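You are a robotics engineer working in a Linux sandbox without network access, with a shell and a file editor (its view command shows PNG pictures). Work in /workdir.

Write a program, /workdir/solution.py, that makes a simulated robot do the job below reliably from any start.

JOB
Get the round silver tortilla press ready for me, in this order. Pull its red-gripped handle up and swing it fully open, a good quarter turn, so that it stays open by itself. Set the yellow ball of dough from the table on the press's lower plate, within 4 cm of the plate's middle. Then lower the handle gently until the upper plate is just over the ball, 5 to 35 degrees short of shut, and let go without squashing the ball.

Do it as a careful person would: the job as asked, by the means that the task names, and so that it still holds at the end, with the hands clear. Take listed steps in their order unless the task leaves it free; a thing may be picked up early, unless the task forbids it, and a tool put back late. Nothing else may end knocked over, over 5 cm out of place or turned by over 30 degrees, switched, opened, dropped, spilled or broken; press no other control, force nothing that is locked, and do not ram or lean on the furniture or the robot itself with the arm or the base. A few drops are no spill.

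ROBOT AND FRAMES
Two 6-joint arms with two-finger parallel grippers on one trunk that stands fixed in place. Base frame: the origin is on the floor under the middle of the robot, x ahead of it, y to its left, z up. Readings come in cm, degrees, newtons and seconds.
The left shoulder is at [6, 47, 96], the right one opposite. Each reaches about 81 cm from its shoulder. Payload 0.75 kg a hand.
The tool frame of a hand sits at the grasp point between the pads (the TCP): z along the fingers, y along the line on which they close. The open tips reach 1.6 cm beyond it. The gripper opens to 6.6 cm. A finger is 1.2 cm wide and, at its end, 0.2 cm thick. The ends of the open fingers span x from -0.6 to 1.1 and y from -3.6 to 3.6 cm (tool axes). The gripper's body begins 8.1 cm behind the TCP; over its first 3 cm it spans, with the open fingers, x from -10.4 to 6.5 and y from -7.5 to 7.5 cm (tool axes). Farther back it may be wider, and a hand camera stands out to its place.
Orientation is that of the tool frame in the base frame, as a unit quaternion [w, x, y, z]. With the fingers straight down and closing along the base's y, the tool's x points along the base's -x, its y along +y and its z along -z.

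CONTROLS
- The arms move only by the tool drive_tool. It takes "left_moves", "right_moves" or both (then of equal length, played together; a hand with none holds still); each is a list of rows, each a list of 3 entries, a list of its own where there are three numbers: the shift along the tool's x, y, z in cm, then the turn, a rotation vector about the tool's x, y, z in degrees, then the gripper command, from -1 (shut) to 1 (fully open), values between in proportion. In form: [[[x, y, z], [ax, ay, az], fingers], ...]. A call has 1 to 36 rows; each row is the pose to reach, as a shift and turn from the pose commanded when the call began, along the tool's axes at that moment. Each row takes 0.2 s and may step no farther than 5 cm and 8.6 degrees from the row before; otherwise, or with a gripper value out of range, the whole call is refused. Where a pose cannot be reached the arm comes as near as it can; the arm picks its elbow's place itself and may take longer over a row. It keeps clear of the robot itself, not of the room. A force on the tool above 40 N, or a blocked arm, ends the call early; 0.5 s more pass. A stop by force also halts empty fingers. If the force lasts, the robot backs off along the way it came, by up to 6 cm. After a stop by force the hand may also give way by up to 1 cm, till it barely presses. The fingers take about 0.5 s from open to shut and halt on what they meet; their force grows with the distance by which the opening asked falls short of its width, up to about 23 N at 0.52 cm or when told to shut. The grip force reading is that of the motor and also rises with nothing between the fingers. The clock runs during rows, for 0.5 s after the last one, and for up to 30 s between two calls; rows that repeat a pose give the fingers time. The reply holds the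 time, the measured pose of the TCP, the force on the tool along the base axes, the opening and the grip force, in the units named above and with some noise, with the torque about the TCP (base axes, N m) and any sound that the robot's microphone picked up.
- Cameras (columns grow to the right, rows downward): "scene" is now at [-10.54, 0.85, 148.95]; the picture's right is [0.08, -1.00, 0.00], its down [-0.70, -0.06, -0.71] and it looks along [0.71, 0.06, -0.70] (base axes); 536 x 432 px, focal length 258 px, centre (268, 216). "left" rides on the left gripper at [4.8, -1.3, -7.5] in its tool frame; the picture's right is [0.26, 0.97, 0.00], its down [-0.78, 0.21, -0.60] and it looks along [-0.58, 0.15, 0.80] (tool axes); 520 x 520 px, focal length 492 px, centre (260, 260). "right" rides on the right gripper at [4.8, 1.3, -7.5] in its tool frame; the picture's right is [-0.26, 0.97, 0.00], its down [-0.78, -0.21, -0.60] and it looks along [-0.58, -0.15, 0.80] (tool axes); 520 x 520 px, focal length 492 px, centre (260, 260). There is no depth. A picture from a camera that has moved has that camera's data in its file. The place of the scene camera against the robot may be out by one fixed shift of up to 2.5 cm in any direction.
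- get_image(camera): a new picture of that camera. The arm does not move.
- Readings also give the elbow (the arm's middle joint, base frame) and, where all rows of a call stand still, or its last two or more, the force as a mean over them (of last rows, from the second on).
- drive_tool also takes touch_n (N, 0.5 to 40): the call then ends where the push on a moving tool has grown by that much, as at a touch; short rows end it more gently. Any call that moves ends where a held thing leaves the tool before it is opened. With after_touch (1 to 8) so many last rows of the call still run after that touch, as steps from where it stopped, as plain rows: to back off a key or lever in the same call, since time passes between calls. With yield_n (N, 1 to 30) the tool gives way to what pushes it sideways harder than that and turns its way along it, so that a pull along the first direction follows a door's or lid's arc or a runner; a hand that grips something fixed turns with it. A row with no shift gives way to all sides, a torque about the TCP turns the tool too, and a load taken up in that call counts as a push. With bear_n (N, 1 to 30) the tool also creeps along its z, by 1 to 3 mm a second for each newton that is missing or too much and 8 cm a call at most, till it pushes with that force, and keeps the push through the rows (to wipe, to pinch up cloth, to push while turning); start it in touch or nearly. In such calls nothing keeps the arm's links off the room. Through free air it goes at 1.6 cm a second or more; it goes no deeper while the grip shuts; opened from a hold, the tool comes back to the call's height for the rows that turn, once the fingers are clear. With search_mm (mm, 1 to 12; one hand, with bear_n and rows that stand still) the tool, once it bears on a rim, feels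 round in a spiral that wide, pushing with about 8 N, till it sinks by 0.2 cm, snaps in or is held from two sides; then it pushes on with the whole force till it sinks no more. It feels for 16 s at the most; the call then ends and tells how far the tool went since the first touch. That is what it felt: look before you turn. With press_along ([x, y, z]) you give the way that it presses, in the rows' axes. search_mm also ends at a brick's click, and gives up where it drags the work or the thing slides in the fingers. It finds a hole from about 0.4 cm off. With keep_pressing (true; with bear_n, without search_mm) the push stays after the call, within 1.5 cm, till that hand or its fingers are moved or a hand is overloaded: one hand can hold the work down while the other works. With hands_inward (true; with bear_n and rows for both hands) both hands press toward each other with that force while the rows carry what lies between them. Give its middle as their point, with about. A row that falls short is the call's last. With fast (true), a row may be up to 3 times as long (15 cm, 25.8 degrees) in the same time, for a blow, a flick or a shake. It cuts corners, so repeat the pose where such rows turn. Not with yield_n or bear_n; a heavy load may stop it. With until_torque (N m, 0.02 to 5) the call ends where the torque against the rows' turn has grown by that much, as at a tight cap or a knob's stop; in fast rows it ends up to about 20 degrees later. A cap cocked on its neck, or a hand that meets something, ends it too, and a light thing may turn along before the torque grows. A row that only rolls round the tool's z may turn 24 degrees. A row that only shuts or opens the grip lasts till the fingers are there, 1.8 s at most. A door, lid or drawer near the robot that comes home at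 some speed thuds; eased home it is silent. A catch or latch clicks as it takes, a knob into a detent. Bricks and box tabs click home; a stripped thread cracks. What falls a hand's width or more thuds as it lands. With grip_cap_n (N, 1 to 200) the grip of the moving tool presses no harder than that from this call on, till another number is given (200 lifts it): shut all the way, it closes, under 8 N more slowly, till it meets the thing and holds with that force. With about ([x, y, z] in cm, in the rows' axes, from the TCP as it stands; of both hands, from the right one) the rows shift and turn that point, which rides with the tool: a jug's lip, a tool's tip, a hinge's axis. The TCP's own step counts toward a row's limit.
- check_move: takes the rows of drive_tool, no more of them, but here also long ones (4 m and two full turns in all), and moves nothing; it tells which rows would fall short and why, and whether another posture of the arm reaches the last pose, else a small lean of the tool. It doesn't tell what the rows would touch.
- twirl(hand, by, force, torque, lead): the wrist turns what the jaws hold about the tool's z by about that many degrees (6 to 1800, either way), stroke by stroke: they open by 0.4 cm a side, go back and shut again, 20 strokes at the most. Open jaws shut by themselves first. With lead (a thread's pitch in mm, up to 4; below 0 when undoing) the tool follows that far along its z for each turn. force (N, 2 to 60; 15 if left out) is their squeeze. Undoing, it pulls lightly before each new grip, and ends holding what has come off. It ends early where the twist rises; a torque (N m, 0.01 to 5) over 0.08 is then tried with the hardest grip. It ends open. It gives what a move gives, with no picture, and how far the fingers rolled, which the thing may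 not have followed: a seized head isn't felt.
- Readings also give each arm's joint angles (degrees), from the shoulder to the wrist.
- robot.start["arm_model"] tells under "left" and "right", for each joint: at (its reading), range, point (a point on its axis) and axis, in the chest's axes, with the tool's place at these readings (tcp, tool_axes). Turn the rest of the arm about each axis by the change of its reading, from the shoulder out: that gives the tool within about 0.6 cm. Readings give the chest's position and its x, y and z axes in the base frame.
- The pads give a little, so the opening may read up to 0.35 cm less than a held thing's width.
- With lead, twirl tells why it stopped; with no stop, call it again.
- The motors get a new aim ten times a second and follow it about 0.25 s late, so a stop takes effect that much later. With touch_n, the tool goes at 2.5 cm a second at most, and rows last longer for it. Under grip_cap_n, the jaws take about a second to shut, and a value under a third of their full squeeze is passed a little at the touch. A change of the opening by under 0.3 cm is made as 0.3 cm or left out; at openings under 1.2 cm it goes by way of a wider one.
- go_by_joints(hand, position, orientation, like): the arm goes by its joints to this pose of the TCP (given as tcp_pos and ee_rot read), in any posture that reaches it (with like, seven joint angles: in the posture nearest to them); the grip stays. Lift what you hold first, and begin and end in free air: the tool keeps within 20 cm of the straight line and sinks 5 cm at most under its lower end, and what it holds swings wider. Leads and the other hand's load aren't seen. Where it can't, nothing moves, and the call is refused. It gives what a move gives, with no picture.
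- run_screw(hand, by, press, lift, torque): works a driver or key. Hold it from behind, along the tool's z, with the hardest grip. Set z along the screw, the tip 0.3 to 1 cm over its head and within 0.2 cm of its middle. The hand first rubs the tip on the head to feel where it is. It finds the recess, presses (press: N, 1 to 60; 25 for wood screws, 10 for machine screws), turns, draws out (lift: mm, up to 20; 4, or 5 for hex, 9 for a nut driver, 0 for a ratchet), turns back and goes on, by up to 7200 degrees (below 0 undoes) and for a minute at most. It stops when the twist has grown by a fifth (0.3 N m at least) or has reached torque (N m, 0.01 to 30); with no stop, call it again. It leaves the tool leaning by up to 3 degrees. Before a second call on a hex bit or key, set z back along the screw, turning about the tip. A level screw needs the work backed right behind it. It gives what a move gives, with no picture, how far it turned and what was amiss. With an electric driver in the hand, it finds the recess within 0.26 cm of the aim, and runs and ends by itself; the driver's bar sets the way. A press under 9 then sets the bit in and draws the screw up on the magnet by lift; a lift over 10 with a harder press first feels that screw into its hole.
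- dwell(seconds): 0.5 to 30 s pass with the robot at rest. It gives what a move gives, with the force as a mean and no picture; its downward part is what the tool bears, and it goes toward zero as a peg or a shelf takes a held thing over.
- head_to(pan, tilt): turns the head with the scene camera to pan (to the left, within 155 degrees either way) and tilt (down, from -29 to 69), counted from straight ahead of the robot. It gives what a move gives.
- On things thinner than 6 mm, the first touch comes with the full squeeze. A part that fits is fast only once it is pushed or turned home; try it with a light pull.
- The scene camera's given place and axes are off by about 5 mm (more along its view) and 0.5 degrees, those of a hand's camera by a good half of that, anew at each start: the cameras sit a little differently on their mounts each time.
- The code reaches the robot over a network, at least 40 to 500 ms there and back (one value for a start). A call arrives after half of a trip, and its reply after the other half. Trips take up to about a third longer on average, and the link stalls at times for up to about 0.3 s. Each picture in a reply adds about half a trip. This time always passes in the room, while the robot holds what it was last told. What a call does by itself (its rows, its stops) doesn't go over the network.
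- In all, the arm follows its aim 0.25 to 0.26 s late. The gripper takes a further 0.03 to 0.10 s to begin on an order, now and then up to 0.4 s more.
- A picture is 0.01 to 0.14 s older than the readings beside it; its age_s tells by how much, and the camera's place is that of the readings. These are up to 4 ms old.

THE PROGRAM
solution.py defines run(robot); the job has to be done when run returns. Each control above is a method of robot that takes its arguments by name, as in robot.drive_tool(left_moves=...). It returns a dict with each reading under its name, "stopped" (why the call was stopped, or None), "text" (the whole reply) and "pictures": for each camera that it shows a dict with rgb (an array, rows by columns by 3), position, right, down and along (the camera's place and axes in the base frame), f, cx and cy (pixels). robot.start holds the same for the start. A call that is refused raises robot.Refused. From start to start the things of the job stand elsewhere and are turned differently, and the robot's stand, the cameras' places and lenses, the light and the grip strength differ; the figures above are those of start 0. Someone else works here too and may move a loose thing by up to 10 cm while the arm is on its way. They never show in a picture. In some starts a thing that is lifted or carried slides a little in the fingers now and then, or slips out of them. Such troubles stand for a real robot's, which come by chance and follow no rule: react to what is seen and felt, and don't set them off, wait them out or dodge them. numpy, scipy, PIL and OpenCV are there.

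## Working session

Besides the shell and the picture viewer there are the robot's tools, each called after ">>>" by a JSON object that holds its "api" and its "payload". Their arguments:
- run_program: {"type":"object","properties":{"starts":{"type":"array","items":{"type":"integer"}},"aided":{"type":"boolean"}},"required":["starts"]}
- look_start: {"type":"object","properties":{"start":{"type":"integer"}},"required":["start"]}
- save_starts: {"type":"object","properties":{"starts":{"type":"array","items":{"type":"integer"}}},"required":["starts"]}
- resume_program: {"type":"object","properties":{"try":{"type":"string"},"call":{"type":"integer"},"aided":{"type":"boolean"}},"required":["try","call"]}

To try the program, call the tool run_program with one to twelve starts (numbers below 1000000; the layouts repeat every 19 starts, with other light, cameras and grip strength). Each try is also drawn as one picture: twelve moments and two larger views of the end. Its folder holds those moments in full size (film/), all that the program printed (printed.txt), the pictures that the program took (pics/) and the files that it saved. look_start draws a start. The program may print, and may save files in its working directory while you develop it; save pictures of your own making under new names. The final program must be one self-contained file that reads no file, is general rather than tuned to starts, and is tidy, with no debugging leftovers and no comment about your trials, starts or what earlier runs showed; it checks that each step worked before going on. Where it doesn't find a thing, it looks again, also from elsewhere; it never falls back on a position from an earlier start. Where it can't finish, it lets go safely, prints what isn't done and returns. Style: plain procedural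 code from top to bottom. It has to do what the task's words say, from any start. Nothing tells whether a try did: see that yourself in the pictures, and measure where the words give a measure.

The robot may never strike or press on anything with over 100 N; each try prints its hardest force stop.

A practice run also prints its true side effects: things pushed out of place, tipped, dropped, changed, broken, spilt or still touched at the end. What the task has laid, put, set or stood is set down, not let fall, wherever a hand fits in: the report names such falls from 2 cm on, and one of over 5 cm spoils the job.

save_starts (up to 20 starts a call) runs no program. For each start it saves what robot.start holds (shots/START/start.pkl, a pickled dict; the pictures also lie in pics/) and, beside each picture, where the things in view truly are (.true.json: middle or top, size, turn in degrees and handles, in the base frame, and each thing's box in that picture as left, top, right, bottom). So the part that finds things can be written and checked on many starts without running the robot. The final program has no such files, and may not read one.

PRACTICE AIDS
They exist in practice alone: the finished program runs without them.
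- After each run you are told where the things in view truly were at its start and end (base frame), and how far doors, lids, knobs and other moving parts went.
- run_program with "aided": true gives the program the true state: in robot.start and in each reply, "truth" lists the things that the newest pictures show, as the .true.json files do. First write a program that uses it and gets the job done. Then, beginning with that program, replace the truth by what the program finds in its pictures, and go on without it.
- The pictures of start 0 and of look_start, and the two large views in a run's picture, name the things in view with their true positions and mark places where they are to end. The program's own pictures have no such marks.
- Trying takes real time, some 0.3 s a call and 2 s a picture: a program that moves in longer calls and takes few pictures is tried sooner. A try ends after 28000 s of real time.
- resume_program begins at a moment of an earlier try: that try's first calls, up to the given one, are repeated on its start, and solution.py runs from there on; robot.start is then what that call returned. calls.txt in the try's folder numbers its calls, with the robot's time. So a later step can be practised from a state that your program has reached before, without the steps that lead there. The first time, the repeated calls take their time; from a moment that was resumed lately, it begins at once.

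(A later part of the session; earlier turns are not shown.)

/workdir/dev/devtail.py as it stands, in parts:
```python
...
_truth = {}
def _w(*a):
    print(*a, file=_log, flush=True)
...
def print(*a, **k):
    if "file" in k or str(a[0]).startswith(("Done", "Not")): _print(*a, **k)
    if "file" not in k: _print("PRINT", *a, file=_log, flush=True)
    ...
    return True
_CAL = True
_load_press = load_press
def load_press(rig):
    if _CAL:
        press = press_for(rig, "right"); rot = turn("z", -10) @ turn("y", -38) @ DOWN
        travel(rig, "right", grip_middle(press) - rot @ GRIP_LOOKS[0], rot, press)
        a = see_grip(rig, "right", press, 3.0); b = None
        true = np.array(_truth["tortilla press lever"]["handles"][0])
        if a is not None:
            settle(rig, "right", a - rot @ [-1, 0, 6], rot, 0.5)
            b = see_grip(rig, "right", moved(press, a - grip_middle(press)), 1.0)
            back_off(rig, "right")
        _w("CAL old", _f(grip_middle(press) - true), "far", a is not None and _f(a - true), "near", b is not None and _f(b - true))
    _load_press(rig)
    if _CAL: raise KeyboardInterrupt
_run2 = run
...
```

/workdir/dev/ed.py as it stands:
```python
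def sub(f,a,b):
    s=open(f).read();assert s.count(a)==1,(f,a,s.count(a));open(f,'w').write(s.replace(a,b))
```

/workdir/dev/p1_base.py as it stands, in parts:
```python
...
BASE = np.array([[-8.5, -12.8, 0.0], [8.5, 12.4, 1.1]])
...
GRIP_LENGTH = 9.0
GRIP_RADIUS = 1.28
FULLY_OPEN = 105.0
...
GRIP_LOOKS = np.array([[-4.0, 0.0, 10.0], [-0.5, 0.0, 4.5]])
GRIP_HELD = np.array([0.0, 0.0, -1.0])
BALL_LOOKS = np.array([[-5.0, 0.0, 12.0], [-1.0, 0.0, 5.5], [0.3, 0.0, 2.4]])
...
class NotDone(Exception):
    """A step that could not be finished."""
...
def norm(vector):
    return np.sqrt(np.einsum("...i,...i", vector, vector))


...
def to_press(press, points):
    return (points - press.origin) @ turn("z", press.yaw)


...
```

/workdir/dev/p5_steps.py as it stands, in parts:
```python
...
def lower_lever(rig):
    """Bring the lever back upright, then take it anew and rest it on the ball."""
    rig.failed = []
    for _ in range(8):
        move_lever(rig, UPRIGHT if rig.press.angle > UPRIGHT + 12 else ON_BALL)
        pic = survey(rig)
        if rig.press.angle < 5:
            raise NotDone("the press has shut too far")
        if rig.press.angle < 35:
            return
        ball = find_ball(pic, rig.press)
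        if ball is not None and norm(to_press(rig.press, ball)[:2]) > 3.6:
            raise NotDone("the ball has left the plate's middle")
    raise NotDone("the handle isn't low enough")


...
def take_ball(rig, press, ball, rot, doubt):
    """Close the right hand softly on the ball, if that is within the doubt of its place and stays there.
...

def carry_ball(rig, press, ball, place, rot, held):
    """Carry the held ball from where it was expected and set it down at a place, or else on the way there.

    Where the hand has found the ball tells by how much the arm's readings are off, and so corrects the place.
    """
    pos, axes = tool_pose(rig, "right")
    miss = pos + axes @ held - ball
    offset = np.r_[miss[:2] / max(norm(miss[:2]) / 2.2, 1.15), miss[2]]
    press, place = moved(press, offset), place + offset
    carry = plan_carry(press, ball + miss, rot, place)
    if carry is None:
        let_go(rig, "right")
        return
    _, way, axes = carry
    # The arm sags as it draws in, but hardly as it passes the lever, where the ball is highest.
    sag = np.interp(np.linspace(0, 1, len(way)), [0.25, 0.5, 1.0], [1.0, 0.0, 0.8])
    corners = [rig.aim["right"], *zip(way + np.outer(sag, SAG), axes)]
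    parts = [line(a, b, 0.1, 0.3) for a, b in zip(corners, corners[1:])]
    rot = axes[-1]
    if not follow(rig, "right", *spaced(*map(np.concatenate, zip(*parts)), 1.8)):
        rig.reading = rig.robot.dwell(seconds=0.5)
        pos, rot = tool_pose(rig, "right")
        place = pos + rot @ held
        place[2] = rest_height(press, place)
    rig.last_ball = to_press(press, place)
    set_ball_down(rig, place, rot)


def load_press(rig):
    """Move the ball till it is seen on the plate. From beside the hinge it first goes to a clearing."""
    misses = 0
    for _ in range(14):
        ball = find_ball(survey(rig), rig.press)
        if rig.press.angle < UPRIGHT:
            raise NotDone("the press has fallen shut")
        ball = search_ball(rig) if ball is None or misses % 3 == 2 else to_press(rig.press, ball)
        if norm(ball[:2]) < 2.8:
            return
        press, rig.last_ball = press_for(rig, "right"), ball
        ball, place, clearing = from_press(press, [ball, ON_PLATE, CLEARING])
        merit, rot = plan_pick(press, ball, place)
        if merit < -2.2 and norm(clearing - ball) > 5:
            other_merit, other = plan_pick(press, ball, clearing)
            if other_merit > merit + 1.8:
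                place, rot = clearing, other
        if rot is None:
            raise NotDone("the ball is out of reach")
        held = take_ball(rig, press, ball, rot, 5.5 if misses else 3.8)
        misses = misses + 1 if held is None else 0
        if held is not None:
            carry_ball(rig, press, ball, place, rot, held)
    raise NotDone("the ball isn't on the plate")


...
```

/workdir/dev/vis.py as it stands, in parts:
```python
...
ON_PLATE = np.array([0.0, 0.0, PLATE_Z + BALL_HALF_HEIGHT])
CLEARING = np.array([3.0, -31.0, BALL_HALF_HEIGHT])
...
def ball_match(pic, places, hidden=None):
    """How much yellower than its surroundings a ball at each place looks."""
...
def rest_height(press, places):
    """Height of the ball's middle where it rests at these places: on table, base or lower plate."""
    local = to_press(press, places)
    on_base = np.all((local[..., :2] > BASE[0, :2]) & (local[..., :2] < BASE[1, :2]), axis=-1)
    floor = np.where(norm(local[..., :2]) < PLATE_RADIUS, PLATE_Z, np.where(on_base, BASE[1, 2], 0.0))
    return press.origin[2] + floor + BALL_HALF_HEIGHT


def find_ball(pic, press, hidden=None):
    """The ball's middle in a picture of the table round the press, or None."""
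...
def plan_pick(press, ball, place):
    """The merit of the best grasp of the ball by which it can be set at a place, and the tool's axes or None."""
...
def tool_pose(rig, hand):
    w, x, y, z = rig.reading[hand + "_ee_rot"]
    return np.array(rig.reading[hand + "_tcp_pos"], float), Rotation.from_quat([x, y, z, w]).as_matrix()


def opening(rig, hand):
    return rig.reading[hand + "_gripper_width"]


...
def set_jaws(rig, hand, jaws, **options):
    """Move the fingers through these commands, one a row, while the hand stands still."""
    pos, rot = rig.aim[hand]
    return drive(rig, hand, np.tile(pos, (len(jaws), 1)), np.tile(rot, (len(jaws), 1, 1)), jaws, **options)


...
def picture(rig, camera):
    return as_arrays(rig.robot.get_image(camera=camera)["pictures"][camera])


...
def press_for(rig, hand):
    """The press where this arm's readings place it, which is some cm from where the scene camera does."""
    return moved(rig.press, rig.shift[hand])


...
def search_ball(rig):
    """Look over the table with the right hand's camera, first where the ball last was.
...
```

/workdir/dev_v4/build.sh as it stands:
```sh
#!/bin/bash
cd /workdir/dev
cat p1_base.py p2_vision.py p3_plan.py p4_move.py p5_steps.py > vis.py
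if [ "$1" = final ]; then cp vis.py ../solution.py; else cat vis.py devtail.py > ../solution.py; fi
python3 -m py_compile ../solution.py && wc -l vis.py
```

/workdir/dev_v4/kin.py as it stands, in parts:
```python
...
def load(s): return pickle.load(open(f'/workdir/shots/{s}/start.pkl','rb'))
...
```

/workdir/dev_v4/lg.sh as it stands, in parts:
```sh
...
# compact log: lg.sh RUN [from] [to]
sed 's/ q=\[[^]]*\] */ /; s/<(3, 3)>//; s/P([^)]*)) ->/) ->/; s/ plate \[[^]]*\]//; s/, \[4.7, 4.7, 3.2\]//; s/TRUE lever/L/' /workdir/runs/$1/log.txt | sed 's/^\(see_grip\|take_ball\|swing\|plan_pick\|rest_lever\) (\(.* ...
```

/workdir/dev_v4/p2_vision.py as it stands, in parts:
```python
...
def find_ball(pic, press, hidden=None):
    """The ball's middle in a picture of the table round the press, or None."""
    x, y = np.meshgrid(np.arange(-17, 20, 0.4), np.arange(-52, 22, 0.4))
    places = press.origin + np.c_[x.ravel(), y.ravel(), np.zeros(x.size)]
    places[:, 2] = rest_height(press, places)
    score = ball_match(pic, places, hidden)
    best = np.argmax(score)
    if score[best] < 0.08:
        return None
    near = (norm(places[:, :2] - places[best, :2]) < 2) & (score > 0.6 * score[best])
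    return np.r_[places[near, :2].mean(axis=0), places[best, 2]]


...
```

```bash
cd /workdir/dev; python3 - <<'E'
from ed import sub
sub('p1_base.py','GRIP_RADIUS = 1.28','GRIP_RADIUS = 1.22')
sub('p1_base.py','GRIP_HELD = np.array([0.0, 0.0, -1.0])','GRIP_HELD = np.array([0.0, 0.0, -1.4])')
sub('p2_vision.py','''    places = press.origin + np.c_[x.ravel(), y.ravel(), np.zeros(x.size)]
    places[:, 2]''','''    places = press.origin + np.stack([x, y, np.zeros_like(x)], -1)[(x < 13) | (y < BASE[0, 1])]
    places[:, 2]''')
sub('p5_steps.py','''def carry_ball(rig, press, ball, place, rot, held):
    """Carry the held ball from where it was expected and set it down at a place, or else on the way there.

    Where the hand has found the ball tells by how much the arm's readings are off, and so corrects the place.
    """
    pos, axes = tool_pose(rig, "right")
    miss = pos + axes @ held - ball
    offset = np.r_[miss[:2] / max(norm(miss[:2]) / 2.2, 1.15), miss[2]]
''','''def carry_ball(rig, press, ball, place, rot, held, trust):
    """Carry the held ball from where it was expected and set it down at a place, or else on the way there.

    Where the hand has found the ball tells by how much the arm's readings are off, as far as the
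    expected spot is to be trusted (0 to 1). That corrects the way and the place.
    """
    pos, axes = tool_pose(rig, "right")
    miss = pos + axes @ held - ball
    offset = np.r_[trust * miss[:2] / max(norm(miss[:2]) / 2.5, 1.0), miss[2]]
''')
sub('p5_steps.py','''        ball = search_ball(rig) if ball is None or misses % 3 == 2 else to_press(rig.press, ball)
''','''        searched = ball is None or misses % 3 == 2
        ball = search_ball(rig) if searched else to_press(rig.press, ball)
''')
sub('p5_steps.py','''        if rot is None:
            raise NotDone("the ball is out of reach")
        held = take_ball(rig, press, ball, rot, 5.5 if misses else 3.8)
        misses = misses + 1 if held is None else 0
        if held is not None:
            carry_ball(rig, press, ball, place, rot, held)
''','''        if rot is None and searched:
            raise NotDone("the ball is out of reach")
        held = None if rot is None else take_ball(rig, press, ball, rot, 5.5 if misses or searched else 3.8)
        misses = misses + 1 if held is None else 0
        if held is not None:
            carry_ball(rig, press, ball, place, rot, held, trust=0.0 if searched else 0.85)
''')
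sub('devtail.py','_CAL = True','_CAL = False')
E
./build.sh; cat t_ball.py | head -40; cat t_scene.py | head -40
```

```text
1221 vis.py
import pickle,glob,cv2,numpy as np,sys
from vis import *
np.set_printoptions(suppress=True,linewidth=200)
def feats(pic,blur=1.0):
    r,g,b=log_colours(pic,blur)
    return [0.5*g,2*(g-b),3*(r-g)]
def rim(pic,place,shape,count=80):
    hull=shape[cv2.convexHull(project(pic,place+shape).astype(np.float32),returnPoints=False)[:,0]]
    hull=np.vstack([hull,hull[:1]]);way=np.r_[0,np.cumsum(norm(np.diff(project(pic,place+hull),axis=0)))]
    s=np.linspace(0,way[-1],count,endpoint=False)
    P=np.stack([np.interp(s,way,c) for c in hull.T],-1)
    u=project(pic,place+P);e=np.roll(u,-1,0)-np.roll(u,1,0);e/=norm(e)[:,None]
    return P,np.c_[e[:,1],-e[:,0]]
def score(pic,F,places,shape,gap):
    P,n=rim(pic,places[0],shape)
    u=project(pic,places[:,None]+P)
    d=np.stack([sample(f,u-gap*n,np.nan)-sample(f,u+gap*n,np.nan) for f in F],-1)
    m=norm(d);y=d[...,1]-d[...,2]
    v=m/(m+0.12)+0.5*y/(abs(y)+0.2)
    return np.where(np.isfinite(v),v,0.35).mean(1)
def fit(pic,hidden,start,shape):
    rng=np.random.default_rng(0);F=feats(pic)
    for f in F: f[hidden]=np.nan
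    b=start;px=pic['f']/norm(start-pic['position']);A=np.array([pic['right'],pic['down'],(start-pic['position'])/norm(start-pic['position'])*norm(start-pic['position'])/BALL_RADIUS*.7])
    for sp in np.geomspace(.3,.02,7):
        T=b+np.vstack([np.zeros(3),rng.normal(size=(200,3))*sp@A]);s=score(pic,F,T,shape,max(2,sp*px*.7));b=T[s.argmax()]
    return b,s.max()
def mk(m): return np.vstack([ring(m[0],-1.6),ring(m[3],m[1]),ring(m[2],1.6)])
D=[]
for f in sorted(glob.glob('../runs/01*/locate_ball_*.pkl')):
    n,a,r,T=pickle.load(open(f,'rb'));D.append((f,a,r))
if __name__=='__main__':
    from scipy.optimize import minimize
    m=np.array([1.7,0,1.8,2.35])
    near=[d for d in D if norm(d[1][2]-d[1][0]['position'])<13 and not any(k in d[0] for k in('8/locate_ball_1','8/locate_ball_09'))]
    for it in range(3):
        B=[fit(a[0],a[1],a[2] if r is None else r,mk(m)) for f,a,r in near]
        Fs=[feats(a[0]) for f,a,r in near]
        for F,(f,a,r) in zip(Fs,near):
            for x in F: x[a[1]]=np.nan
import glob,json,pickle,time,sys
from vis import *
import vis
for d in sorted(glob.glob('/workdir/shots/*'),key=lambda s:int(s.split('/')[-1])):
    pic=pickle.load(open(d+'/start.pkl','rb'))['pictures']['scene']
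    T={t['name']:t for t in json.load(open(d+'/pics/000_scene.true.json'))['things']}
    t=time.time();p=find_press(pic);t1=time.time()
    if p is None: print(d,'NONE');continue
    b=find_ball(pic,p);O=np.array(T['tortilla press lever']['pivot'])-PIVOT
    x, y = np.meshgrid(np.arange(-17, 20, 0.4), np.arange(-52, 22, 0.4))
    pl = p.origin + np.c_[x.ravel(), y.ravel(), np.zeros(x.size)];pl[:,2]=rest_height(p,pl);sc=ball_match(pic,pl)
    far=norm(pl-b)>5 if b is not None else sc>-9
    print(d[15:],(p.origin-O)[:2].round(1),'yaw %.1f ang %.1f'%(p.yaw,p.angle),np.round(p.match,2),'ball rel',b is not None and ((b-T['masa ball']['centre'])-(p.origin-O))[:2].round(1),'score %.2f next %.2f'%(sc.max(),sc[far].max()),(pl[far][sc[far].argmax()]-p.origin).round(0),'%.1fs'%(t1-t))
```

```bash
cd /workdir/dev; cat > t_fb.py <<'E'
import glob,pickle,sys
from vis import *
fs=sorted(glob.glob('../runs/01[3-9]*/find_ball_*.pkl')+glob.glob('../runs/02*/find_ball_*.pkl'))[int(sys.argv[1])::2]
n=0
for f in fs:
    name,a,r,T=pickle.load(open(f,'rb'));pic,press=a[:2];hid=a[2] if len(a)>2 else None
    if not hasattr(press,'yaw'): continue
    r2=find_ball(*a);n+=1
    if (r is None)!=(r2 is None) or (r is not None and norm(r-r2)>.5): print('CHANGED',f[8:],r,r2)
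    x, y = np.meshgrid(np.arange(-17, 20, 0.4), np.arange(-52, 22, 0.4))
    pl = press.origin + np.stack([x, y, np.zeros_like(x)], -1)[(x < 13) | (y < BASE[0, 1])];pl[:,2]=rest_height(press,pl)
    sc=ball_match(pic,pl,hid);far=norm(pl-r2)>5 if r2 is not None else sc>-9
    if sc[far].max()>0.05 or (r2 is not None and sc.max()<.13): print(f[8:],'hand' if hid is not None else 'scene','best %.2f'%sc.max(),r2 is not None and (r2-press.origin)[:2].round(0),'next %.2f'%sc[far].max(),(pl[far][sc[far].argmax()]-press.origin)[:2].round(0))
print(n)
E
python3 t_fb.py 0 > /tmp/a.txt & python3 t_fb.py 1 > /tmp/b.txt; wait; sort /tmp/a.txt /tmp/b.txt
```

```text
013_start12/find_ball_037.pkl scene best 0.13 [  4. -29.] next 0.03 [ 2. 20.]
013_start19/find_ball_037.pkl scene best 0.06 False next 0.06 [ -5. -15.]
013_start19/find_ball_039.pkl hand best 0.07 False next 0.07 [10. -8.]
013_start19/find_ball_041.pkl hand best 0.19 [  3. -35.] next 0.05 [ 16. -50.]
013_start19/find_ball_062.pkl scene best 0.06 False next 0.06 [ -5. -15.]
013_start19/find_ball_064.pkl hand best 0.07 False next 0.07 [ -6. -19.]
013_start19/find_ball_070.pkl hand best 0.05 False next 0.05 [ -9. -30.]
013_start19/find_ball_074.pkl hand best 0.06 False next 0.06 [ 3. 11.]
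014_start19/find_ball_041.pkl hand best 0.06 False next 0.06 [ -7. -20.]
014_start9/find_ball_108.pkl scene best 0.13 [-2. -1.] next 0.02 [ 9. 14.]
015_start0/find_ball_004.pkl scene best 0.14 [  7. -36.] next 0.05 [ 0. 20.]
016_start1006/find_ball_043.pkl scene best 0.12 [ -5. -21.] next 0.01 [10. 18.]
016_start1010/find_ball_046.pkl hand best 0.07 False next 0.07 [ -8. -14.]
016_start1010/find_ball_048.pkl hand best 0.20 [  8. -18.] next 0.07 [10. -5.]
020_start1015/find_ball_038.pkl scene best 0.09 [  5. -18.] next 0.01 [ 1. 19.]
020_start1018/find_ball_036.pkl scene best 0.13 [  2. -23.] next 0.02 [ 14. -24.]
020_start1019/find_ball_053.pkl scene best 0.07 False next 0.07 [-11.  -8.]
020_start1019/find_ball_055.pkl hand best 0.11 [ 6. 12.] next 0.06 [12. 18.]
020_start1019/find_ball_059.pkl hand best 0.07 False next 0.07 [ -7. -12.]
020_start1019/find_ball_061.pkl hand best 0.07 False next 0.07 [ -7. -30.]
020_start1019/find_ball_071.pkl scene best 0.08 False next 0.08 [-11.  -8.]
020_start1019/find_ball_073.pkl hand best 0.12 [ 6. 12.] next 0.05 [11. 18.]
020_start1019/find_ball_077.pkl hand best 0.06 False next 0.06 [ -7. -12.]
020_start1021/find_ball_040.pkl hand best 0.06 False next 0.06 [  3. -21.]
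023_start19/find_ball_037.pkl scene best 0.06 False next 0.06 [ 17. -25.]
023_start19/find_ball_044.pkl scene best 0.06 False next 0.06 [ 17. -25.]
023_start19/find_ball_067.pkl hand best 0.06 False next 0.06 [  1. -21.]
023_start19/find_ball_095.pkl scene best 0.05 False next 0.05 [ -5. -14.]
024_start12/find_ball_042.pkl scene best 0.12 [  4. -29.] next 0.02 [ 2. 21.]
024_start19/find_ball_045.pkl scene best 0.05 False next 0.05 [ -6. -15.]
024_start19/find_ball_054.pkl scene best 0.06 False next 0.06 [ -6. -15.]
108
108
CHANGED 024_start19/find_ball_045.pkl [64.11267975 20.20736883 77.6       ] None
CHANGED 024_start19/find_ball_054.pkl [64.24363841 19.99686236 77.6       ] None
```

```bash
cd /workdir/dev; python3 - <<'E'
from ed import sub
sub('p5_steps.py','''        if ball is not None and norm(to_press(rig.press, ball)[:2]) > 3.6:
''','''        if ball is not None and norm(to_press(rig.press, ball)[:2]) > 3.6 and norm(search_ball(rig)[:2]) > 3.6:
''')
sub('devtail.py','''    if _CAL: raise KeyboardInterrupt''','''    if _CAL or _DROP: raise KeyboardInterrupt''')
E
cat >> devtail.py <<'E'
_DROP = True
_drops = []
_follow2 = follow
def follow(rig, hand, pos, rot):
    if not (_DROP and hand == "right" and opening(rig, hand) > 3.5 and rig.jaws[hand] < 0): return _follow2(rig, hand, pos, rot)
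    rng = np.random.default_rng(int(rig.robot.start["right_tcp_pos"][0] * 1000) + len(_drops))
    y = pos[:, 1] - press_for(rig, hand).origin[1]
    Y = [rng.uniform(-24, -13), rng.uniform(-11, -3)][min(len(_drops), 1)]
    if len(_drops) > 1 or y[-1] < -8 or y[0] > Y - 2: return _follow2(rig, hand, pos, rot)
    n = np.argmax(y > Y); _drops.append(Y)
    _follow2(rig, hand, pos[:n], rot[:n]); picture(rig, hand); B = _truth["masa ball"]["centre"]
    set_jaws(rig, hand, [0.9] * 4); set_jaws(rig, hand, [-0.0] * 3) if 0 else None
    picture(rig, hand); _w("DROP from", B, "to", _truth["masa ball"]["centre"], _truth["masa ball"]["tilt"])
    return False
E
./build.sh
```

```text
1221 vis.py
```

>>> {"api": "run_program", "payload": {"starts": [12,50,69,4,26,16,1,19], "aided": true}}

```text
start 12: the program ran to its end; ended at 272 s after 116 calls; force stops 0; side effects: masa ball was let fall 4 cm into its place; picture: runs/025_start12/film.png
truly, at the start (base frame, cm): tortilla press lever middle [33.0, 1.6, 80.6], turned to -0.0 degrees (shut 0.0, open 105.0); masa ball middle [37.4, -28.6, 77.6], turned 148.0 degrees; tortilla press plate top [33.0, 0.0, 78.8], turned 180.0 degrees; tortilla press middle [33.0, -0.2, 79.5], turned 180.0 degrees; dried corn canister middle [52.0, -63.5, 81.5], turned -90.0 degrees; spoon middle [53.0, -49.0, 76.4], turned -180.0 degrees; orange half middle [54.0, 18.5, 78.9], turned 90.0 degrees
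truly, at the end (base frame, cm): tortilla press lever middle [33.0, -14.1, 91.4], turned to 105.0 degrees (shut 0.0, open 105.0); masa ball middle [21.4, -12.2, 77.6], turned 174.0 degrees; tortilla press plate top [33.2, -0.1, 78.8], turned 179.0 degrees; spoon middle [53.0, -49.0, 76.4], turned -180.0 degrees; plantain chunk middle [55.7, 46.6, 78.7], turned 90.0 degrees; dried corn canister middle [52.0, -63.5, 81.5], turned -90.0 degrees; plantain chunk middle [58.0, 50.7, 78.7], turned 90.0 degrees; orange half middle [54.0, 27.5, 78.9], turned 90.0 degrees; side plate middle [58.0, 48.0, 76.6], turned 90.0 degrees; plantain chunk middle [60.4, 46.7, 78.7], turned 90.0 degrees
truly, parts that move: tortilla press lever turns from 0 (shut) to 105 (open) degrees: -0 at the start, -0 to 105 on the way, 105 at the end
Not done: set the ball on the plate, lower the handle. Reason: the ball is out of reach.

start 50: the program ran to its end; ended at 326 s after 136 calls; force stops 0; side effects: masa ball was let fall 4 cm into its place; picture: runs/025_start50/film.png
truly, at the start (base frame, cm): tortilla press lever middle [33.0, 1.6, 80.6], turned to -0.0 degrees (shut 0.0, open 105.0); masa ball middle [37.4, -28.6, 77.6], turned 148.0 degrees; tortilla press plate top [33.0, 0.0, 78.8], turned 180.0 degrees; tortilla press middle [33.0, -0.2, 79.5], turned 180.0 degrees; dried corn canister middle [52.0, -63.5, 81.5], turned -90.0 degrees; spoon middle [53.0, -49.0, 76.4], turned -180.0 degrees
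truly, at the end (base frame, cm): tortilla press lever middle [33.0, -13.9, 91.4], turned to 105.0 degrees (shut 0.0, open 105.0); masa ball middle [21.4, -9.8, 77.6], turned 173.0 degrees; tortilla press plate top [33.0, 0.0, 78.8], turned -180.0 degrees; spoon middle [53.0, -49.0, 76.4], turned -180.0 degrees; plantain chunk middle [55.7, 46.6, 78.7], turned 90.0 degrees; dried corn canister middle [52.0, -63.5, 81.5], turned -90.0 degrees; plantain chunk middle [58.0, 50.7, 78.7], turned 90.0 degrees; orange half middle [54.0, 27.5, 78.9], turned 90.0 degrees; side plate middle [58.0, 48.0, 76.6], turned 90.0 degrees; plantain chunk middle [60.4, 46.7, 78.7], turned 90.0 degrees; side plate middle [57.0, -34.0, 76.6], turned 90.0 degrees
truly, parts that move: tortilla press lever turns from 0 (shut) to 105 (open) degrees: -0 at the start, -0 to 105 on the way, 105 at the end
Not done: set the ball on the plate, lower the handle. Reason: the ball is out of reach.

start 69: the program ran to its end; ended at 592 s after 241 calls; force stops 0; side effects: masa ball was let fall 4 cm into its place; picture: runs/025_start69/film.png
truly, at the start (base frame, cm): tortilla press lever middle [33.0, 1.6, 80.6], turned to -0.0 degrees (shut 0.0, open 105.0); masa ball middle [37.4, -28.6, 77.6], turned 148.0 degrees; tortilla press plate top [33.0, 0.0, 78.8], turned -180.0 degrees; tortilla press middle [33.0, -0.2, 79.5], turned -180.0 degrees
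truly, at the end (base frame, cm): tortilla press lever middle [33.1, -14.0, 91.4], turned to 105.0 degrees (shut 0.0, open 105.0); masa ball middle [21.2, -8.0, 77.6], turned -174.0 degrees; tortilla press plate top [33.1, 0.0, 78.8], turned 180.0 degrees; spoon middle [53.0, -49.0, 76.4], turned -180.0 degrees; plantain chunk middle [55.7, 46.7, 78.7], turned 90.0 degrees; dried corn canister middle [52.0, -63.5, 81.5], turned -90.0 degrees; plantain chunk middle [58.0, 50.7, 78.7], turned 90.0 degrees; orange half middle [54.0, 27.5, 78.9], turned 90.0 degrees; side plate middle [58.0, 48.0, 76.6], turned 90.0 degrees; plantain chunk middle [60.3, 46.7, 78.7], turned 90.0 degrees; side plate middle [57.0, -34.0, 76.6], turned 90.0 degrees
truly, parts that move: tortilla press lever turns from 0 (shut) to 105 (open) degrees: -0 at the start, -0 to 105 on the way, 105 at the end
Not done: set the ball on the plate, lower the handle. Reason: the ball isn't on the plate.

start 4: the program ran to its end; ended at 287 s after 127 calls; force stops 0; side effects: none; picture: runs/025_start4/film.png
truly, at the start (base frame, cm): tortilla press lever middle [38.0, -3.4, 80.6], turned to -0.0 degrees (shut 0.0, open 105.0); masa ball middle [41.5, -38.4, 77.6], turned -75.0 degrees; tortilla press plate top [38.0, -5.0, 78.8], turned 180.0 degrees; tortilla press middle [38.0, -5.2, 79.5], turned 180.0 degrees
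truly, at the end (base frame, cm): tortilla press lever middle [38.0, -18.9, 91.4], turned to 105.0 degrees (shut 0.0, open 105.0); masa ball middle [38.1, -4.5, 80.4], turned -112.0 degrees; tortilla press plate top [38.0, -5.0, 78.8], turned -180.0 degrees; spoon middle [58.0, -54.0, 76.4], turned -180.0 degrees
truly, parts that move: tortilla press lever turns from 0 (shut) to 105 (open) degrees: -0 at the start, -0 to 105 on the way, 105 at the end

start 26: the program ran to its end; ended at 385 s after 172 calls; force stops 0; side effects: masa ball on the floor; masa ball was dropped, not set down; picture: runs/025_start26/film.png
truly, at the start (base frame, cm): tortilla press lever middle [38.0, 6.6, 80.6], turned to -0.0 degrees (shut 0.0, open 105.0); masa ball middle [41.9, -21.6, 77.6], turned 24.0 degrees; tortilla press plate top [38.0, 5.0, 78.8], turned 180.0 degrees; tortilla press middle [38.0, 4.8, 79.5], turned 180.0 degrees
truly, at the end (base frame, cm): tortilla press lever middle [38.0, -8.9, 91.4], turned to 105.0 degrees (shut 0.0, open 105.0); tortilla press plate top [38.0, 5.0, 78.8], turned -180.0 degrees; dried corn canister middle [57.0, -58.5, 81.5], turned -90.0 degrees; spoon middle [58.0, -44.0, 76.4], turned -180.0 degrees
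truly, parts that move: tortilla press lever turns from 0 (shut) to 105 (open) degrees: -0 at the start, -0 to 105 on the way, 105 at the end
Not done: set the ball on the plate, lower the handle. Reason: the ball can't be found.

start 16: the program ran to its end; ended at 253 s after 117 calls; force stops 0; side effects: none; picture: runs/025_start16/film.png
truly, at the start (base frame, cm): tortilla press lever middle [38.0, 6.6, 80.6], turned to -0.0 degrees (shut 0.0, open 105.0); masa ball middle [46.6, -21.6, 77.6], turned 0.0 degrees; tortilla press plate top [38.0, 5.0, 78.8], turned 180.0 degrees; tortilla press middle [38.0, 4.8, 79.5], turned 180.0 degrees
truly, at the end (base frame, cm): tortilla press lever middle [38.0, -8.9, 91.4], turned to 105.0 degrees (shut 0.0, open 105.0); masa ball middle [38.2, 5.0, 80.4], turned 40.0 degrees; tortilla press plate top [38.0, 5.0, 78.8], turned -180.0 degrees; dried corn canister middle [57.0, -58.5, 81.5], turned -90.0 degrees; spoon middle [58.0, -44.0, 76.4], turned -180.0 degrees
truly, parts that move: tortilla press lever turns from 0 (shut) to 105 (open) degrees: -0 at the start, -0 to 105 on the way, 105 at the end

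start 1: the program ran to its end; ended at 262 s after 107 calls; force stops 0; side effects: none; picture: runs/025_start1/film.png
truly, at the start (base frame, cm): tortilla press lever middle [43.0, 1.6, 80.6], turned to -0.0 degrees (shut 0.0, open 105.0); masa ball middle [46.6, -30.3, 77.6], turned -50.0 degrees; tortilla press plate top [43.0, 0.0, 78.8], turned 180.0 degrees; tortilla press middle [43.0, -0.2, 79.5], turned 180.0 degrees
truly, at the end (base frame, cm): tortilla press lever middle [43.0, -13.9, 91.4], turned to 105.0 degrees (shut 0.0, open 105.0); masa ball middle [43.3, 1.0, 80.4], turned -64.0 degrees; tortilla press plate top [43.0, 0.0, 78.8], turned 180.0 degrees
truly, parts that move: tortilla press lever turns from 0 (shut) to 105 (open) degrees: -0 at the start, -0 to 105 on the way, 105 at the end

start 19: the program ran to its end; ended at 358 s after 153 calls; force stops 1, the hardest at 40 N; side effects: none; picture: runs/025_start19/film.png
truly, at the start (base frame, cm): tortilla press lever middle [43.0, 1.6, 80.6], turned to -0.0 degrees (shut 0.0, open 105.0); masa ball middle [50.5, -34.7, 77.6], turned 137.0 degrees; tortilla press plate top [43.0, 0.0, 78.8], turned -180.0 degrees; tortilla press middle [43.0, -0.2, 79.5], turned -180.0 degrees
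truly, at the end (base frame, cm): tortilla press lever middle [44.7, -12.7, 91.4], turned to 105.0 degrees (shut 0.0, open 105.0); masa ball middle [46.0, 2.6, 80.4], turned 138.0 degrees; tortilla press plate top [44.3, 1.2, 78.8], turned -178.0 degrees; tortilla press middle [44.3, 1.0, 79.5], turned -178.0 degrees; drinking glass middle [65.0, 2.0, 80.5], turned 90.0 degrees
truly, parts that move: tortilla press lever turns from 0 (shut) to 105 (open) degrees: -0 at the start, -0 to 105 on the way, 105 at the end
```

```bash
cd /workdir/dev; python3 summ.py '025*'; for r in ../runs/025*; do echo $r; grep "^DROP" $r/log.txt; done; grep -n "DROP" -A60 ../runs/025_start26/log.txt | sed 's/ q=\[[^]]*\] */ /; s/<(3, 3)>//; s/TRUE lever.*plate/plate/; s/P([^)]*)) ->/) ->/' | grep -v "settle\|travel" | cut -c1-170 | tail -62
```

```text
025_start1 A0 A86 A106 A106 b(4,-31) take_ball- A106 b(-0,-25) set A106 b(-8,-22) set A106 b(-12,-10) set A106 b(0,1) | last [0.3 0.9] Fmax 27
025_start12 A0 A82 A106 A105 b(4,-29) set A105 b(-4,-26) set A106 b(3,-31) set A105 b(-11,-12) A105 b(-11,-12) A105 b(-11,-12) b(-12,-12) search A105 A105 b(-11,-12) A105 b(-11,-12) A105 b(-11,-12) b(-12,-12) search REACH | last [-12.  -12.4] Fmax 24
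025_start16 A0 A84 A104 A104 b(9,-27) set A104 b(-7,-18) set A104 b(3,-31) set A104 b(-11,-9) set A104 b(0,-0) | last [ 0.1 -0. ] Fmax 35
025_start19 A0 A85 A106 A106 noball b(5,-36) search set A102 noball b(-10,-19) search settle- take_ball- A102 noball b(-10,-19) search STOP set A104 noball b(1,-20) search take_ball- A105 noball noball noball b(-10,-14) search take_ball- A105 b(-12,-19) b(-12,-24) search set A105 noball b(1,2) search | last [1.4 2.4] Fmax 37
025_start26 A0 A84 A104 A104 b(4,-27) take_ball- A104 b(2,-19) SLIP set A104 b(3,-31) set A104 b(-9,-23) set A104 b(3,-31) HEARD:thud, thud set A104 noball noball noball noball noball noball noball noball noball noball noball A104 A104 noball noball noball noball noball noball noball noball noball noball noball | last [  3.2 -30.8] Fmax 27
025_start4 A0 A84 A104 A104 b(4,-34) take_ball- A104 b(9,-26) set A104 b(-6,-23) set A104 b(4,-31) set A105 b(-11,-8) set A104 b(0,0) | last [0.  0.4] Fmax 27
025_start50 A0 A84 A104 A105 b(4,-29) set A105 b(-6,-24) take_ball- A105 b(-9,-32) set A105 b(3,-31) set A105 b(-11,-10) A105 b(-11,-10) A106 b(-11,-10) REACH REACH REACH b(-11,-10) search REACH REACH REACH REACH travel- REACH REACH REACH A105 A105 b(-11,-10) A105 b(-11,-10) A105 b(-11,-10) b(-11,-10) search REACH REACH | last [-11.3 -10.3] Fmax 24
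025_start69 A0 A82 A105 A105 b(5,-29) set A105 b(-10,-16) set A105 b(4,-32) set A105 b(-11,-8) A105 b(-11,-8) A105 b(-11,-8) b(-12,-8) search REACH REACH settle- take_ball- A105 b(-11,-8) A105 b(-11,-8) A105 b(-11,-9) b(-12,-8) search REACH REACH settle- take_ball- A105 b(-11,-8) A105 b(-11,-8) A105 b(-11,-8) b(-12,-8) search REACH settle- take_ball- A105 b(-11,-8) A105 b(-11,-9) A105 A105 b(-11,-8) A105 b(-11,-8) A105 b(-11,-8) REACH b(-12,-8) search REACH REACH settle- take_ball- A105 b(-11,-8) A105 b(-11,-8) A104 b(-11,-8) REACH b(-12,-8) search REACH REACH settle- take_ball- A105 b(-11,-8) A105 b(-11,-8) A105 b(-11,-8) REACH b(-12,-8) search REACH REACH settle- take_ball- A104 b(-11,-8) A105 b(-11,-9) A105 b(-11,-8) REACH b(-12,-8) search REACH REACH settle- take_ball- A105 b(-11,-8) A105 b(-11,-8) | last [-11.1  -8.4] Fmax 26
../runs/025_start1
DROP from [35.4, -21.3, 78.5] to [35.4, -21.3, 77.6] 0
DROP from [31.9, -9.4, 80.8] to [31.6, -9.2, 77.6] 0
../runs/025_start12
DROP from [29.5, -25.1, 80.1] to [29.5, -25.1, 77.6] 0
DROP from [21.4, -12.2, 81.8] to [21.4, -12.2, 77.6] 0
../runs/025_start16
DROP from [31.2, -13.0, 80.5] to [31.2, -13.0, 77.6] 0
DROP from [26.9, -3.5, 81.6] to [26.9, -3.5, 77.6] 0
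../runs/025_start19
DROP from [34.8, -15.2, 78.8] to [34.9, -15.1, 77.6] 0
DROP from [34.4, -9.9, 78.6] to [34.2, -11.0, 78.3] 31
../runs/025_start26
DROP from [30.0, -17.1, 80.7] to [29.6, -17.8, 77.6] 0
DROP from [29.7, -0.6, 82.0] to [8.6, -24.7, 5.7] 78
../runs/025_start4
DROP from [31.9, -27.8, 81.4] to [31.9, -27.7, 77.6] 0
DROP from [27.2, -12.5, 82.3] to [27.1, -12.5, 77.6] 0
../runs/025_start50
DROP from [28.0, -23.6, 80.4] to [28.0, -23.7, 77.6] 0
DROP from [21.4, -9.9, 81.6] to [21.4, -9.8, 77.6] 0
../runs/025_start69
DROP from [21.5, -15.6, 82.4] to [22.1, -15.2, 77.6] 0
DROP from [21.2, -8.1, 82.6] to [21.2, -8.0, 77.6] 0
203-   #104 t=254.7 right n=5 p=[41.31, -24.88, 78.8] F=[0.3, -0.5, 1.2] w=6.61 g=0.1 
204-   #105 t=256.8 right n=7 p=[38.61, -25.07, 84.08] F=[10.2, 9.2, -7.5] w=6.61 g=0.2 
205-set_ball_down ( [41.02, -24.93, 77.46] ) -> None
206-   #106 t=260.6 right n=15 p=[29.14, -45.05, 110.13] F=[1.6, 0.9, -8.3] w=6.61 g=0.0 
208-   #107 pic scene | plate [38.0, 5.0, 78.8] ball ([41.3, -25.3, 77.6], [4.7, 4.7, 3.2], 0)
209-find_press () -> P([39.23, 4.32, 76.0] yaw -0.5 ang 104.3 [])
210-find_ball () -> [42.43, -26.48, 77.6]
211-plan_pick (P([38.04, 6.62, 76.92] yaw -0.5 ang 104.3 []) [41.24, -24.18, 78.52] [38.04, 6.62, 81.32]) -> (-1.01 )
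212-   #108 t=272.3 right n=17 p=[30.19, -24.0, 86.23] F=[-0.5, 2.7, 7.8] w=6.61 g=0.1 
214-   #109 pic right | plate [38.0, 5.0, 78.8] ball ([41.3, -25.3, 77.6], [4.7, 4.7, 3.2], 0)
215-see_ball ( [41.24, -24.18, 78.52] 3.80) -> [41.33, -24.33, 77.79]
216-   #110 t=275.8 right n=9 p=[36.89, -24.72, 81.23] F=[-8.4, -8.7, 5.7] w=6.61 g=0.0 
--
236:DROP from [29.7, -0.6, 82.0] to [8.6, -24.7, 5.7] 78
237-   #122 dwell {'seconds': 0.5}
238-ball_in_hand () -> None
239-ball_in_hand () -> None
240-   #123 t=298.2 right n=5 p=[27.17, 0.77, 84.17] F=[-0.6, -8.1, -5.3] w=6.26 g=0.0 
241-   #124 t=300.5 right n=5 p=[27.11, 0.87, 84.34] F=[-0.2, -5.7, -4.7] w=6.61 g=0.0 
242-   #125 t=302.6 right n=7 p=[23.09, 2.68, 88.97] F=[1.0, -2.0, -8.4] w=6.61 g=0.0 
243-set_ball_down ( [29.72, -0.01, 78.62] ) -> None
244-   #126 t=307.8 right n=22 p=[29.66, -43.29, 110.24] F=[9.9, 1.9, 2.4] w=6.61 g=0.0 
245-   #127 t=308.7 right n=1 p=[29.24, -45.06, 110.32] F=[7.7, 0.5, -1.0] w=6.61 g=0.1 
247-   #128 pic scene | plate [38.0, 5.0, 78.8] ball None
248-find_press () -> P([39.23, 4.37, 76.0] yaw -0.5 ang 104.4 [])
249-find_ball () -> None
250-   #129 t=314.5 right n=21 p=[15.17, -4.36, 107.63] F=[-5.0, -18.2, -11.6] w=6.61 g=0.0 
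252-   #130 pic right | plate [38.0, 5.0, 78.8] ball None
253-locate_press () -> P([40.23, 4.71, 76.0] yaw -0.5 ang 104.4 [])
254-find_ball (P([40.23, 4.71, 76.0] yaw -0.5 ang 104.4 []) <(520, 520)>) -> None
255-   #131 t=317.0 right n=5 p=[21.92, -1.73, 105.49] F=[-1.1, 0.2, 4.9] w=6.61 g=0.0 
257-   #132 pic right | plate [38.0, 5.0, 78.8] ball None
258-locate_press () -> P([39.62, 5.08, 76.0] yaw -0.5 ang 104.4 [])
259-find_ball (P([39.62, 5.08, 76.0] yaw -0.5 ang 104.4 []) <(520, 520)>) -> None
260-   #133 t=320.1 right n=8 p=[16.66, -0.43, 103.54] F=[5.0, 22.4, 6.8] w=6.61 g=0.2 
262-   #134 pic right | plate [38.0, 5.0, 78.8] ball None
263-locate_press () -> P([39.36, 4.79, 76.0] yaw -0.5 ang 104.4 [])
264-find_ball (P([39.36, 4.79, 76.0] yaw -0.5 ang 104.4 []) <(520, 520)>) -> None
265-   #135 t=324.0 right n=13 p=[14.92, -10.27, 106.74] F=[4.1, 17.2, 4.8] w=6.61 g=0.1 
267-   #136 pic right | plate [38.0, 5.0, 78.8] ball None
268-find_ball (P([38.04, 6.66, 76.92] yaw -0.5 ang 104.4 []) <(520, 520)>) -> None
269-   #137 t=326.4 right n=6 p=[25.51, -13.36, 107.59] F=[-7.9, -12.8, -7.6] w=6.61 g=0.1 
271-   #138 pic right | plate [38.0, 5.0, 78.8] ball None
272-locate_press () -> P([40.22, 3.95, 76.0] yaw -0.5 ang 104.4 [])
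273-find_ball (P([40.22, 3.95, 76.0] yaw -0.5 ang 104.4 []) <(520, 520)>) -> None
274-   #139 t=330.3 right n=12 p=[15.16, 7.73, 97.17] F=[-1.1, -20.5, -3.5] w=6.61 g=0.0 
276-   #140 pic right | plate [38.0, 5.0, 78.8] ball None
277-locate_press () -> P([38.79, 5.81, 76.0] yaw -0.5 ang 104.4 [])
278-find_ball (P([38.79, 5.81, 76.0] yaw -0.5 ang 104.4 []) <(520, 520)>) -> None
279-   #141 t=335.4 right n=19 p=[31.64, -25.87, 105.55] F=[0.3, 1.2, 7.4] w=6.61 g=0.1 
281-   #142 pic right | plate [38.0, 5.0, 78.8] ball None
282-find_ball (P([38.04, 6.66, 76.92] yaw -0.5 ang 104.4 []) <(520, 520)>) -> None
283-   #143 t=338.4 right n=9 p=[14.76, -25.12, 107.5] F=[-3.1, -10.1, -9.9] w=6.61 g=0.1 
285-   #144 pic right | plate [38.0, 5.0, 78.8] ball None
286-find_ball (P([38.04, 6.66, 76.92] yaw -0.5 ang 104.4 []) <(520, 520)>) -> None
287-   #145 t=340.7 right n=6 p=[25.5, -25.14, 107.61] F=[-9.4, -8.5, -6.4] w=6.61 g=0.1 
289-   #146 pic right | plate [38.0, 5.0, 78.8] ball None
290-find_ball (P([38.04, 6.66, 76.92] yaw -0.5 ang 104.4 []) <(520, 520)>) -> None
291-   #147 t=343.5 right n=8 p=[25.73, -35.73, 107.56] F=[9.6, 7.1, 7.2] w=6.61 g=0.1 
293-   #148 pic right | plate [38.0, 5.0, 78.8] ball None
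294-find_ball (P([38.04, 6.66, 76.92] yaw -0.5 ang 104.4 []) <(520, 520)>) -> None
295-   #149 t=345.9 right n=6 p=[28.76, -45.1, 110.67] F=[-9.1, 0.7, -11.0] w=6.61 g=0.1 
```

```bash
cd /workdir/dev; grep -n "stopped" -B14 -A6 ../runs/025_start19/log.txt | sed 's/ q=\[[^]]*\] */ /; s/<(3, 3)>//; s/TRUE lever//; s/P([^)]*)) ->/) ->/' | grep -v "settle" | cut -c1-230 | tail -48
```

```text
156-   #82 pic right |  (100.1, [43.0, -10.3, 80.0], [43.0, -18.2, 105.3]) plate [43.0, 0.0, 78.8] ball ([34.9, -15.2, 77.6], [4.7, 4.7, 3.2], 0)
157-see_ball ( [34.14, -16.66, 77.71] 5.50) -> [36.03, -16.82, 78.19]
158-   #83 t=196.2 right n=10 p=[32.16, -14.04, 82.13] F=[0.0, 2.4, 6.1] w=6.59 g=0.1 
159-   #84 t=197.3 right n=1 p=[32.55, -14.8, 81.78] F=[-0.5, 3.3, 4.7] w=6.59 g=0.0 
161-   #85 pic right |  (100.1, [43.0, -10.3, 80.0], [43.0, -18.2, 105.3]) plate [43.0, 0.0, 78.8] ball ([34.9, -15.2, 77.6], [4.7, 4.7, 3.2], 0)
162-see_ball ( [36.03, -16.82, 78.19] 1.80) -> [35.86, -16.69, 78.04]
163-   #86 t=200.6 right n=4 p=[34.79, -16.07, 80.29] F=[-0.1, 3.4, 5.4] w=6.59 g=0.1 
165-   #87 pic right |  (100.1, [43.0, -10.3, 80.0], [43.0, -18.2, 105.3]) plate [43.0, 0.0, 78.8] ball ([34.9, -15.2, 77.6], [4.7, 4.7, 3.2], 0)
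166-see_ball ( [35.86, -16.69, 78.04] 1.40) -> [35.95, -16.67, 77.92]
167-   #88 t=203.9 right n=2 p=[35.56, -16.15, 79.38] F=[-8.7, -2.0, 15.4] w=6.55 g=0.1 
168-   #89 t=204.9 right n=1 p=[35.7, -16.12, 79.38] F=[-16.8, -7.9, 24.1] w=6.51 g=0.1 
169-   #90 t=205.8 right n=1 p=[35.77, -16.1, 79.35] F=[-17.8, -13.3, 29.7] w=6.51 g=0.1 
170:   #91 t=207.2 right n=1 p=[35.76, -16.11, 79.35] F=[-1.1, -3.0, 0.2] w=6.59 g=0.1 stopped in row 1 (right hand): the force on the tool passed its limit at 40 N (the readings are from after the stop); the commanded pose is now
172-   #92 t=214.8 right n=10 p=[35.84, -16.11, 79.43] F=[-0.4, -1.1, 1.7] w=4.91 g=2.2 ['stops so far: 1, the hardest at 40 N']
173-   #93 pic right |  (103.8, [43.0, -10.3, 80.0], [43.0, -19.7, 104.8]) plate [43.0, 0.0, 78.8] ball ([35.1, -15.1, 77.6], [4.7, 4.7, 3.2], 1)
174-see_ball ( [36.07, -16.23, 78.62] 1.00) -> [36.09, -16.53, 78.0]
175-ball_in_hand () -> [0.55, -0.26, 1.38]
176-take_ball ( P([45.54, 0.59, 76.11] yaw -0.4 ang 101.8 []) [34.14, -16.66, 77.71]  5.50) -> [0.55, -0.26, 1.38]
```

```bash
cd /workdir/dev; sed -i 's/^_DROP = True/_DROP = False/' devtail.py; ./build.sh; cat > t_map.py <<'E'
import sys
from vis import *
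ys=(-49,-43,-37,-31,-25,-20,-16)
for px,py in [[(33,0),(43,5),(38,5)],[(38,-5),(48,-5),(43,-5)]][int(sys.argv[1])]:
    O=np.array([px,py,76.]);press=SimpleNamespace(origin=O,yaw=0.,angle=105.)
    print(px,py,'columns y:',ys)
    for x in (-11,-6,-1,4,9,14,18):
        row=[]
        for y in ys:
            B=O+[x,y,1.6];C=O+CLEARING
            m,r=plan_pick(press,B,C if norm(C-B)>5 else O+ON_PLATE);t='c' if norm(C-B)>5 else 'p'
            if r is None: m,r=plan_pick(press,B,O+ON_PLATE);t='p'
            row.append('  -- ' if r is None else '%s%4.1f'%(t,m))
        print('%4.0f'%x,' '.join(row),flush=True)
E
timeout 560 python3 t_map.py 0 >/tmp/a.txt & timeout 560 python3 t_map.py 1 > /tmp/b.txt; wait; cat /tmp/a.txt /tmp/b.txt
```

```text
1221 vis.py
33 0 columns y: (-49, -43, -37, -31, -25, -20, -16)
 -11 c-0.7 c-0.6 c-0.5 c-0.5 c-0.5 c-1.1 c-3.6
  -6 c-0.3 c-0.1 c-0.0 c-0.0 c-0.2 c-0.3 c-1.2
  -1 c-0.1 c-0.0 c 0.1 p-2.1 c 0.2 c-0.2 c-1.6
   4 c-0.1 c 0.0 c 0.2 p-1.8 c 0.2 c-0.2 c-0.5
   9 c-0.1 c 0.0 c 0.1 c 0.2 c 0.1 c-0.2 c-0.3
  14 c-0.1 c-0.0 c 0.1 c 0.1 c 0.0 c-0.1 c-0.2
  18 c-0.2 c-0.0 c 0.0 c 0.0 c 0.0 c-0.1 c-0.2
43 5 columns y: (-49, -43, -37, -31, -25, -20, -16)
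 -11 c-0.2 c-0.1 c 0.0 c 0.0 c 0.0 c-0.0 c-0.4
  -6 c-0.1 c 0.0 c 0.1 c 0.1 c 0.1 c-0.0 c-0.3
  -1 c-0.1 c 0.0 c 0.2 p-0.6 c 0.2 c-0.1 c-1.5
   4 c-0.1 c 0.1 c 0.2 p-0.6 c 0.2 c-0.1 c-0.5
   9 c-0.0 c 0.0 c 0.1 c 0.2 c 0.1 c-0.1 c-0.3
  14 c-0.1 c 0.0 c 0.1 c 0.1 c 0.1 c-0.1 c-0.2
  18 c-0.1 c-0.0 c 0.0 c 0.0 c 0.0 c-0.1 c-0.3
38 5 columns y: (-49, -43, -37, -31, -25, -20, -16)
 -11 c-0.2 c-0.2 c-0.1 c-0.1 c-0.1 c-0.3 c-0.5
  -6 c-0.1 c-0.0 c 0.1 c 0.1 c 0.1 c-0.2 c-0.4
  -1 c-0.1 c 0.0 c 0.2 p-1.1 c 0.2 c-0.2 c-1.6
   4 c-0.1 c 0.0 c 0.2 p-1.2 c 0.2 c-0.1 c-0.5
   9 c-0.1 c 0.0 c 0.1 c 0.2 c 0.1 c-0.1 c-0.3
  14 c-0.1 c-0.0 c 0.1 c 0.1 c 0.1 c-0.1 c-0.2
  18 c-0.1 c-0.0 c 0.0 c 0.0 c 0.0 c-0.1 c-0.2
38 -5 columns y: (-49, -43, -37, -31, -25, -20, -16)
 -11 c-0.2 c-0.2 c-0.1 c-0.1 c-0.1 c-0.3 c-0.5
  -6 c-0.1 c-0.1 c 0.1 c 0.1 c 0.1 c-0.1 c-0.3
  -1 c-0.1 c 0.0 c 0.1 p-1.0 c 0.1 c-0.1 c-1.5
   4 c-0.1 c 0.0 c 0.1 p-1.2 c 0.1 c-0.1 c-0.5
   9 c-0.1 c 0.0 c 0.1 c 0.2 c 0.1 c-0.1 c-0.3
  14 c-0.1 c-0.0 c 0.1 c 0.1 c 0.0 c-0.1 c-0.2
  18 c-0.1 c-0.0 c 0.0 c 0.0 c-0.0 c-0.1 c-0.2
48 -5 columns y: (-49, -43, -37, -31, -25, -20, -16)
 -11 c-0.1 c-0.1 c-0.0 c 0.0 c 0.0 c-0.0 c-0.3
  -6 c-0.1 c-0.0 c 0.1 c 0.1 c 0.1 c-0.0 c-0.2
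  -1 c-0.1 c 0.0 c 0.1 p-0.5 c 0.2 c-0.1 c-1.4
   4 c-0.0 c 0.0 c 0.2 p-0.6 c 0.2 c-0.1 c-0.5
   9 c-0.0 c 0.1 c 0.1 c 0.2 c 0.1 c-0.0 c-0.3
  14 c-0.1 c 0.0 c 0.1 c 0.1 c 0.1 c-0.0 c-0.2
  18 c-0.1 c-0.0 c 0.0 c 0.0 c 0.0 c-0.1 c-0.2
43 -5 columns y: (-49, -43, -37, -31, -25, -20, -16)
 -11 c-0.1 c-0.1 c-0.0 c 0.0 c 0.0 c-0.0 c-0.3
  -6 c-0.1 c-0.0 c 0.1 c 0.1 c 0.1 c-0.0 c-0.3
  -1 c-0.1 c 0.0 c 0.1 p-0.6 c 0.1 c-0.1 c-1.5
   4 c-0.1 c 0.0 c 0.1 p-0.6 c 0.1 c-0.1 c-0.5
   9 c-0.1 c 0.0 c 0.1 c 0.2 c 0.1 c-0.1 c-0.3
  14 c-0.1 c 0.0 c 0.1 c 0.1 c 0.1 c-0.1 c-0.2
```

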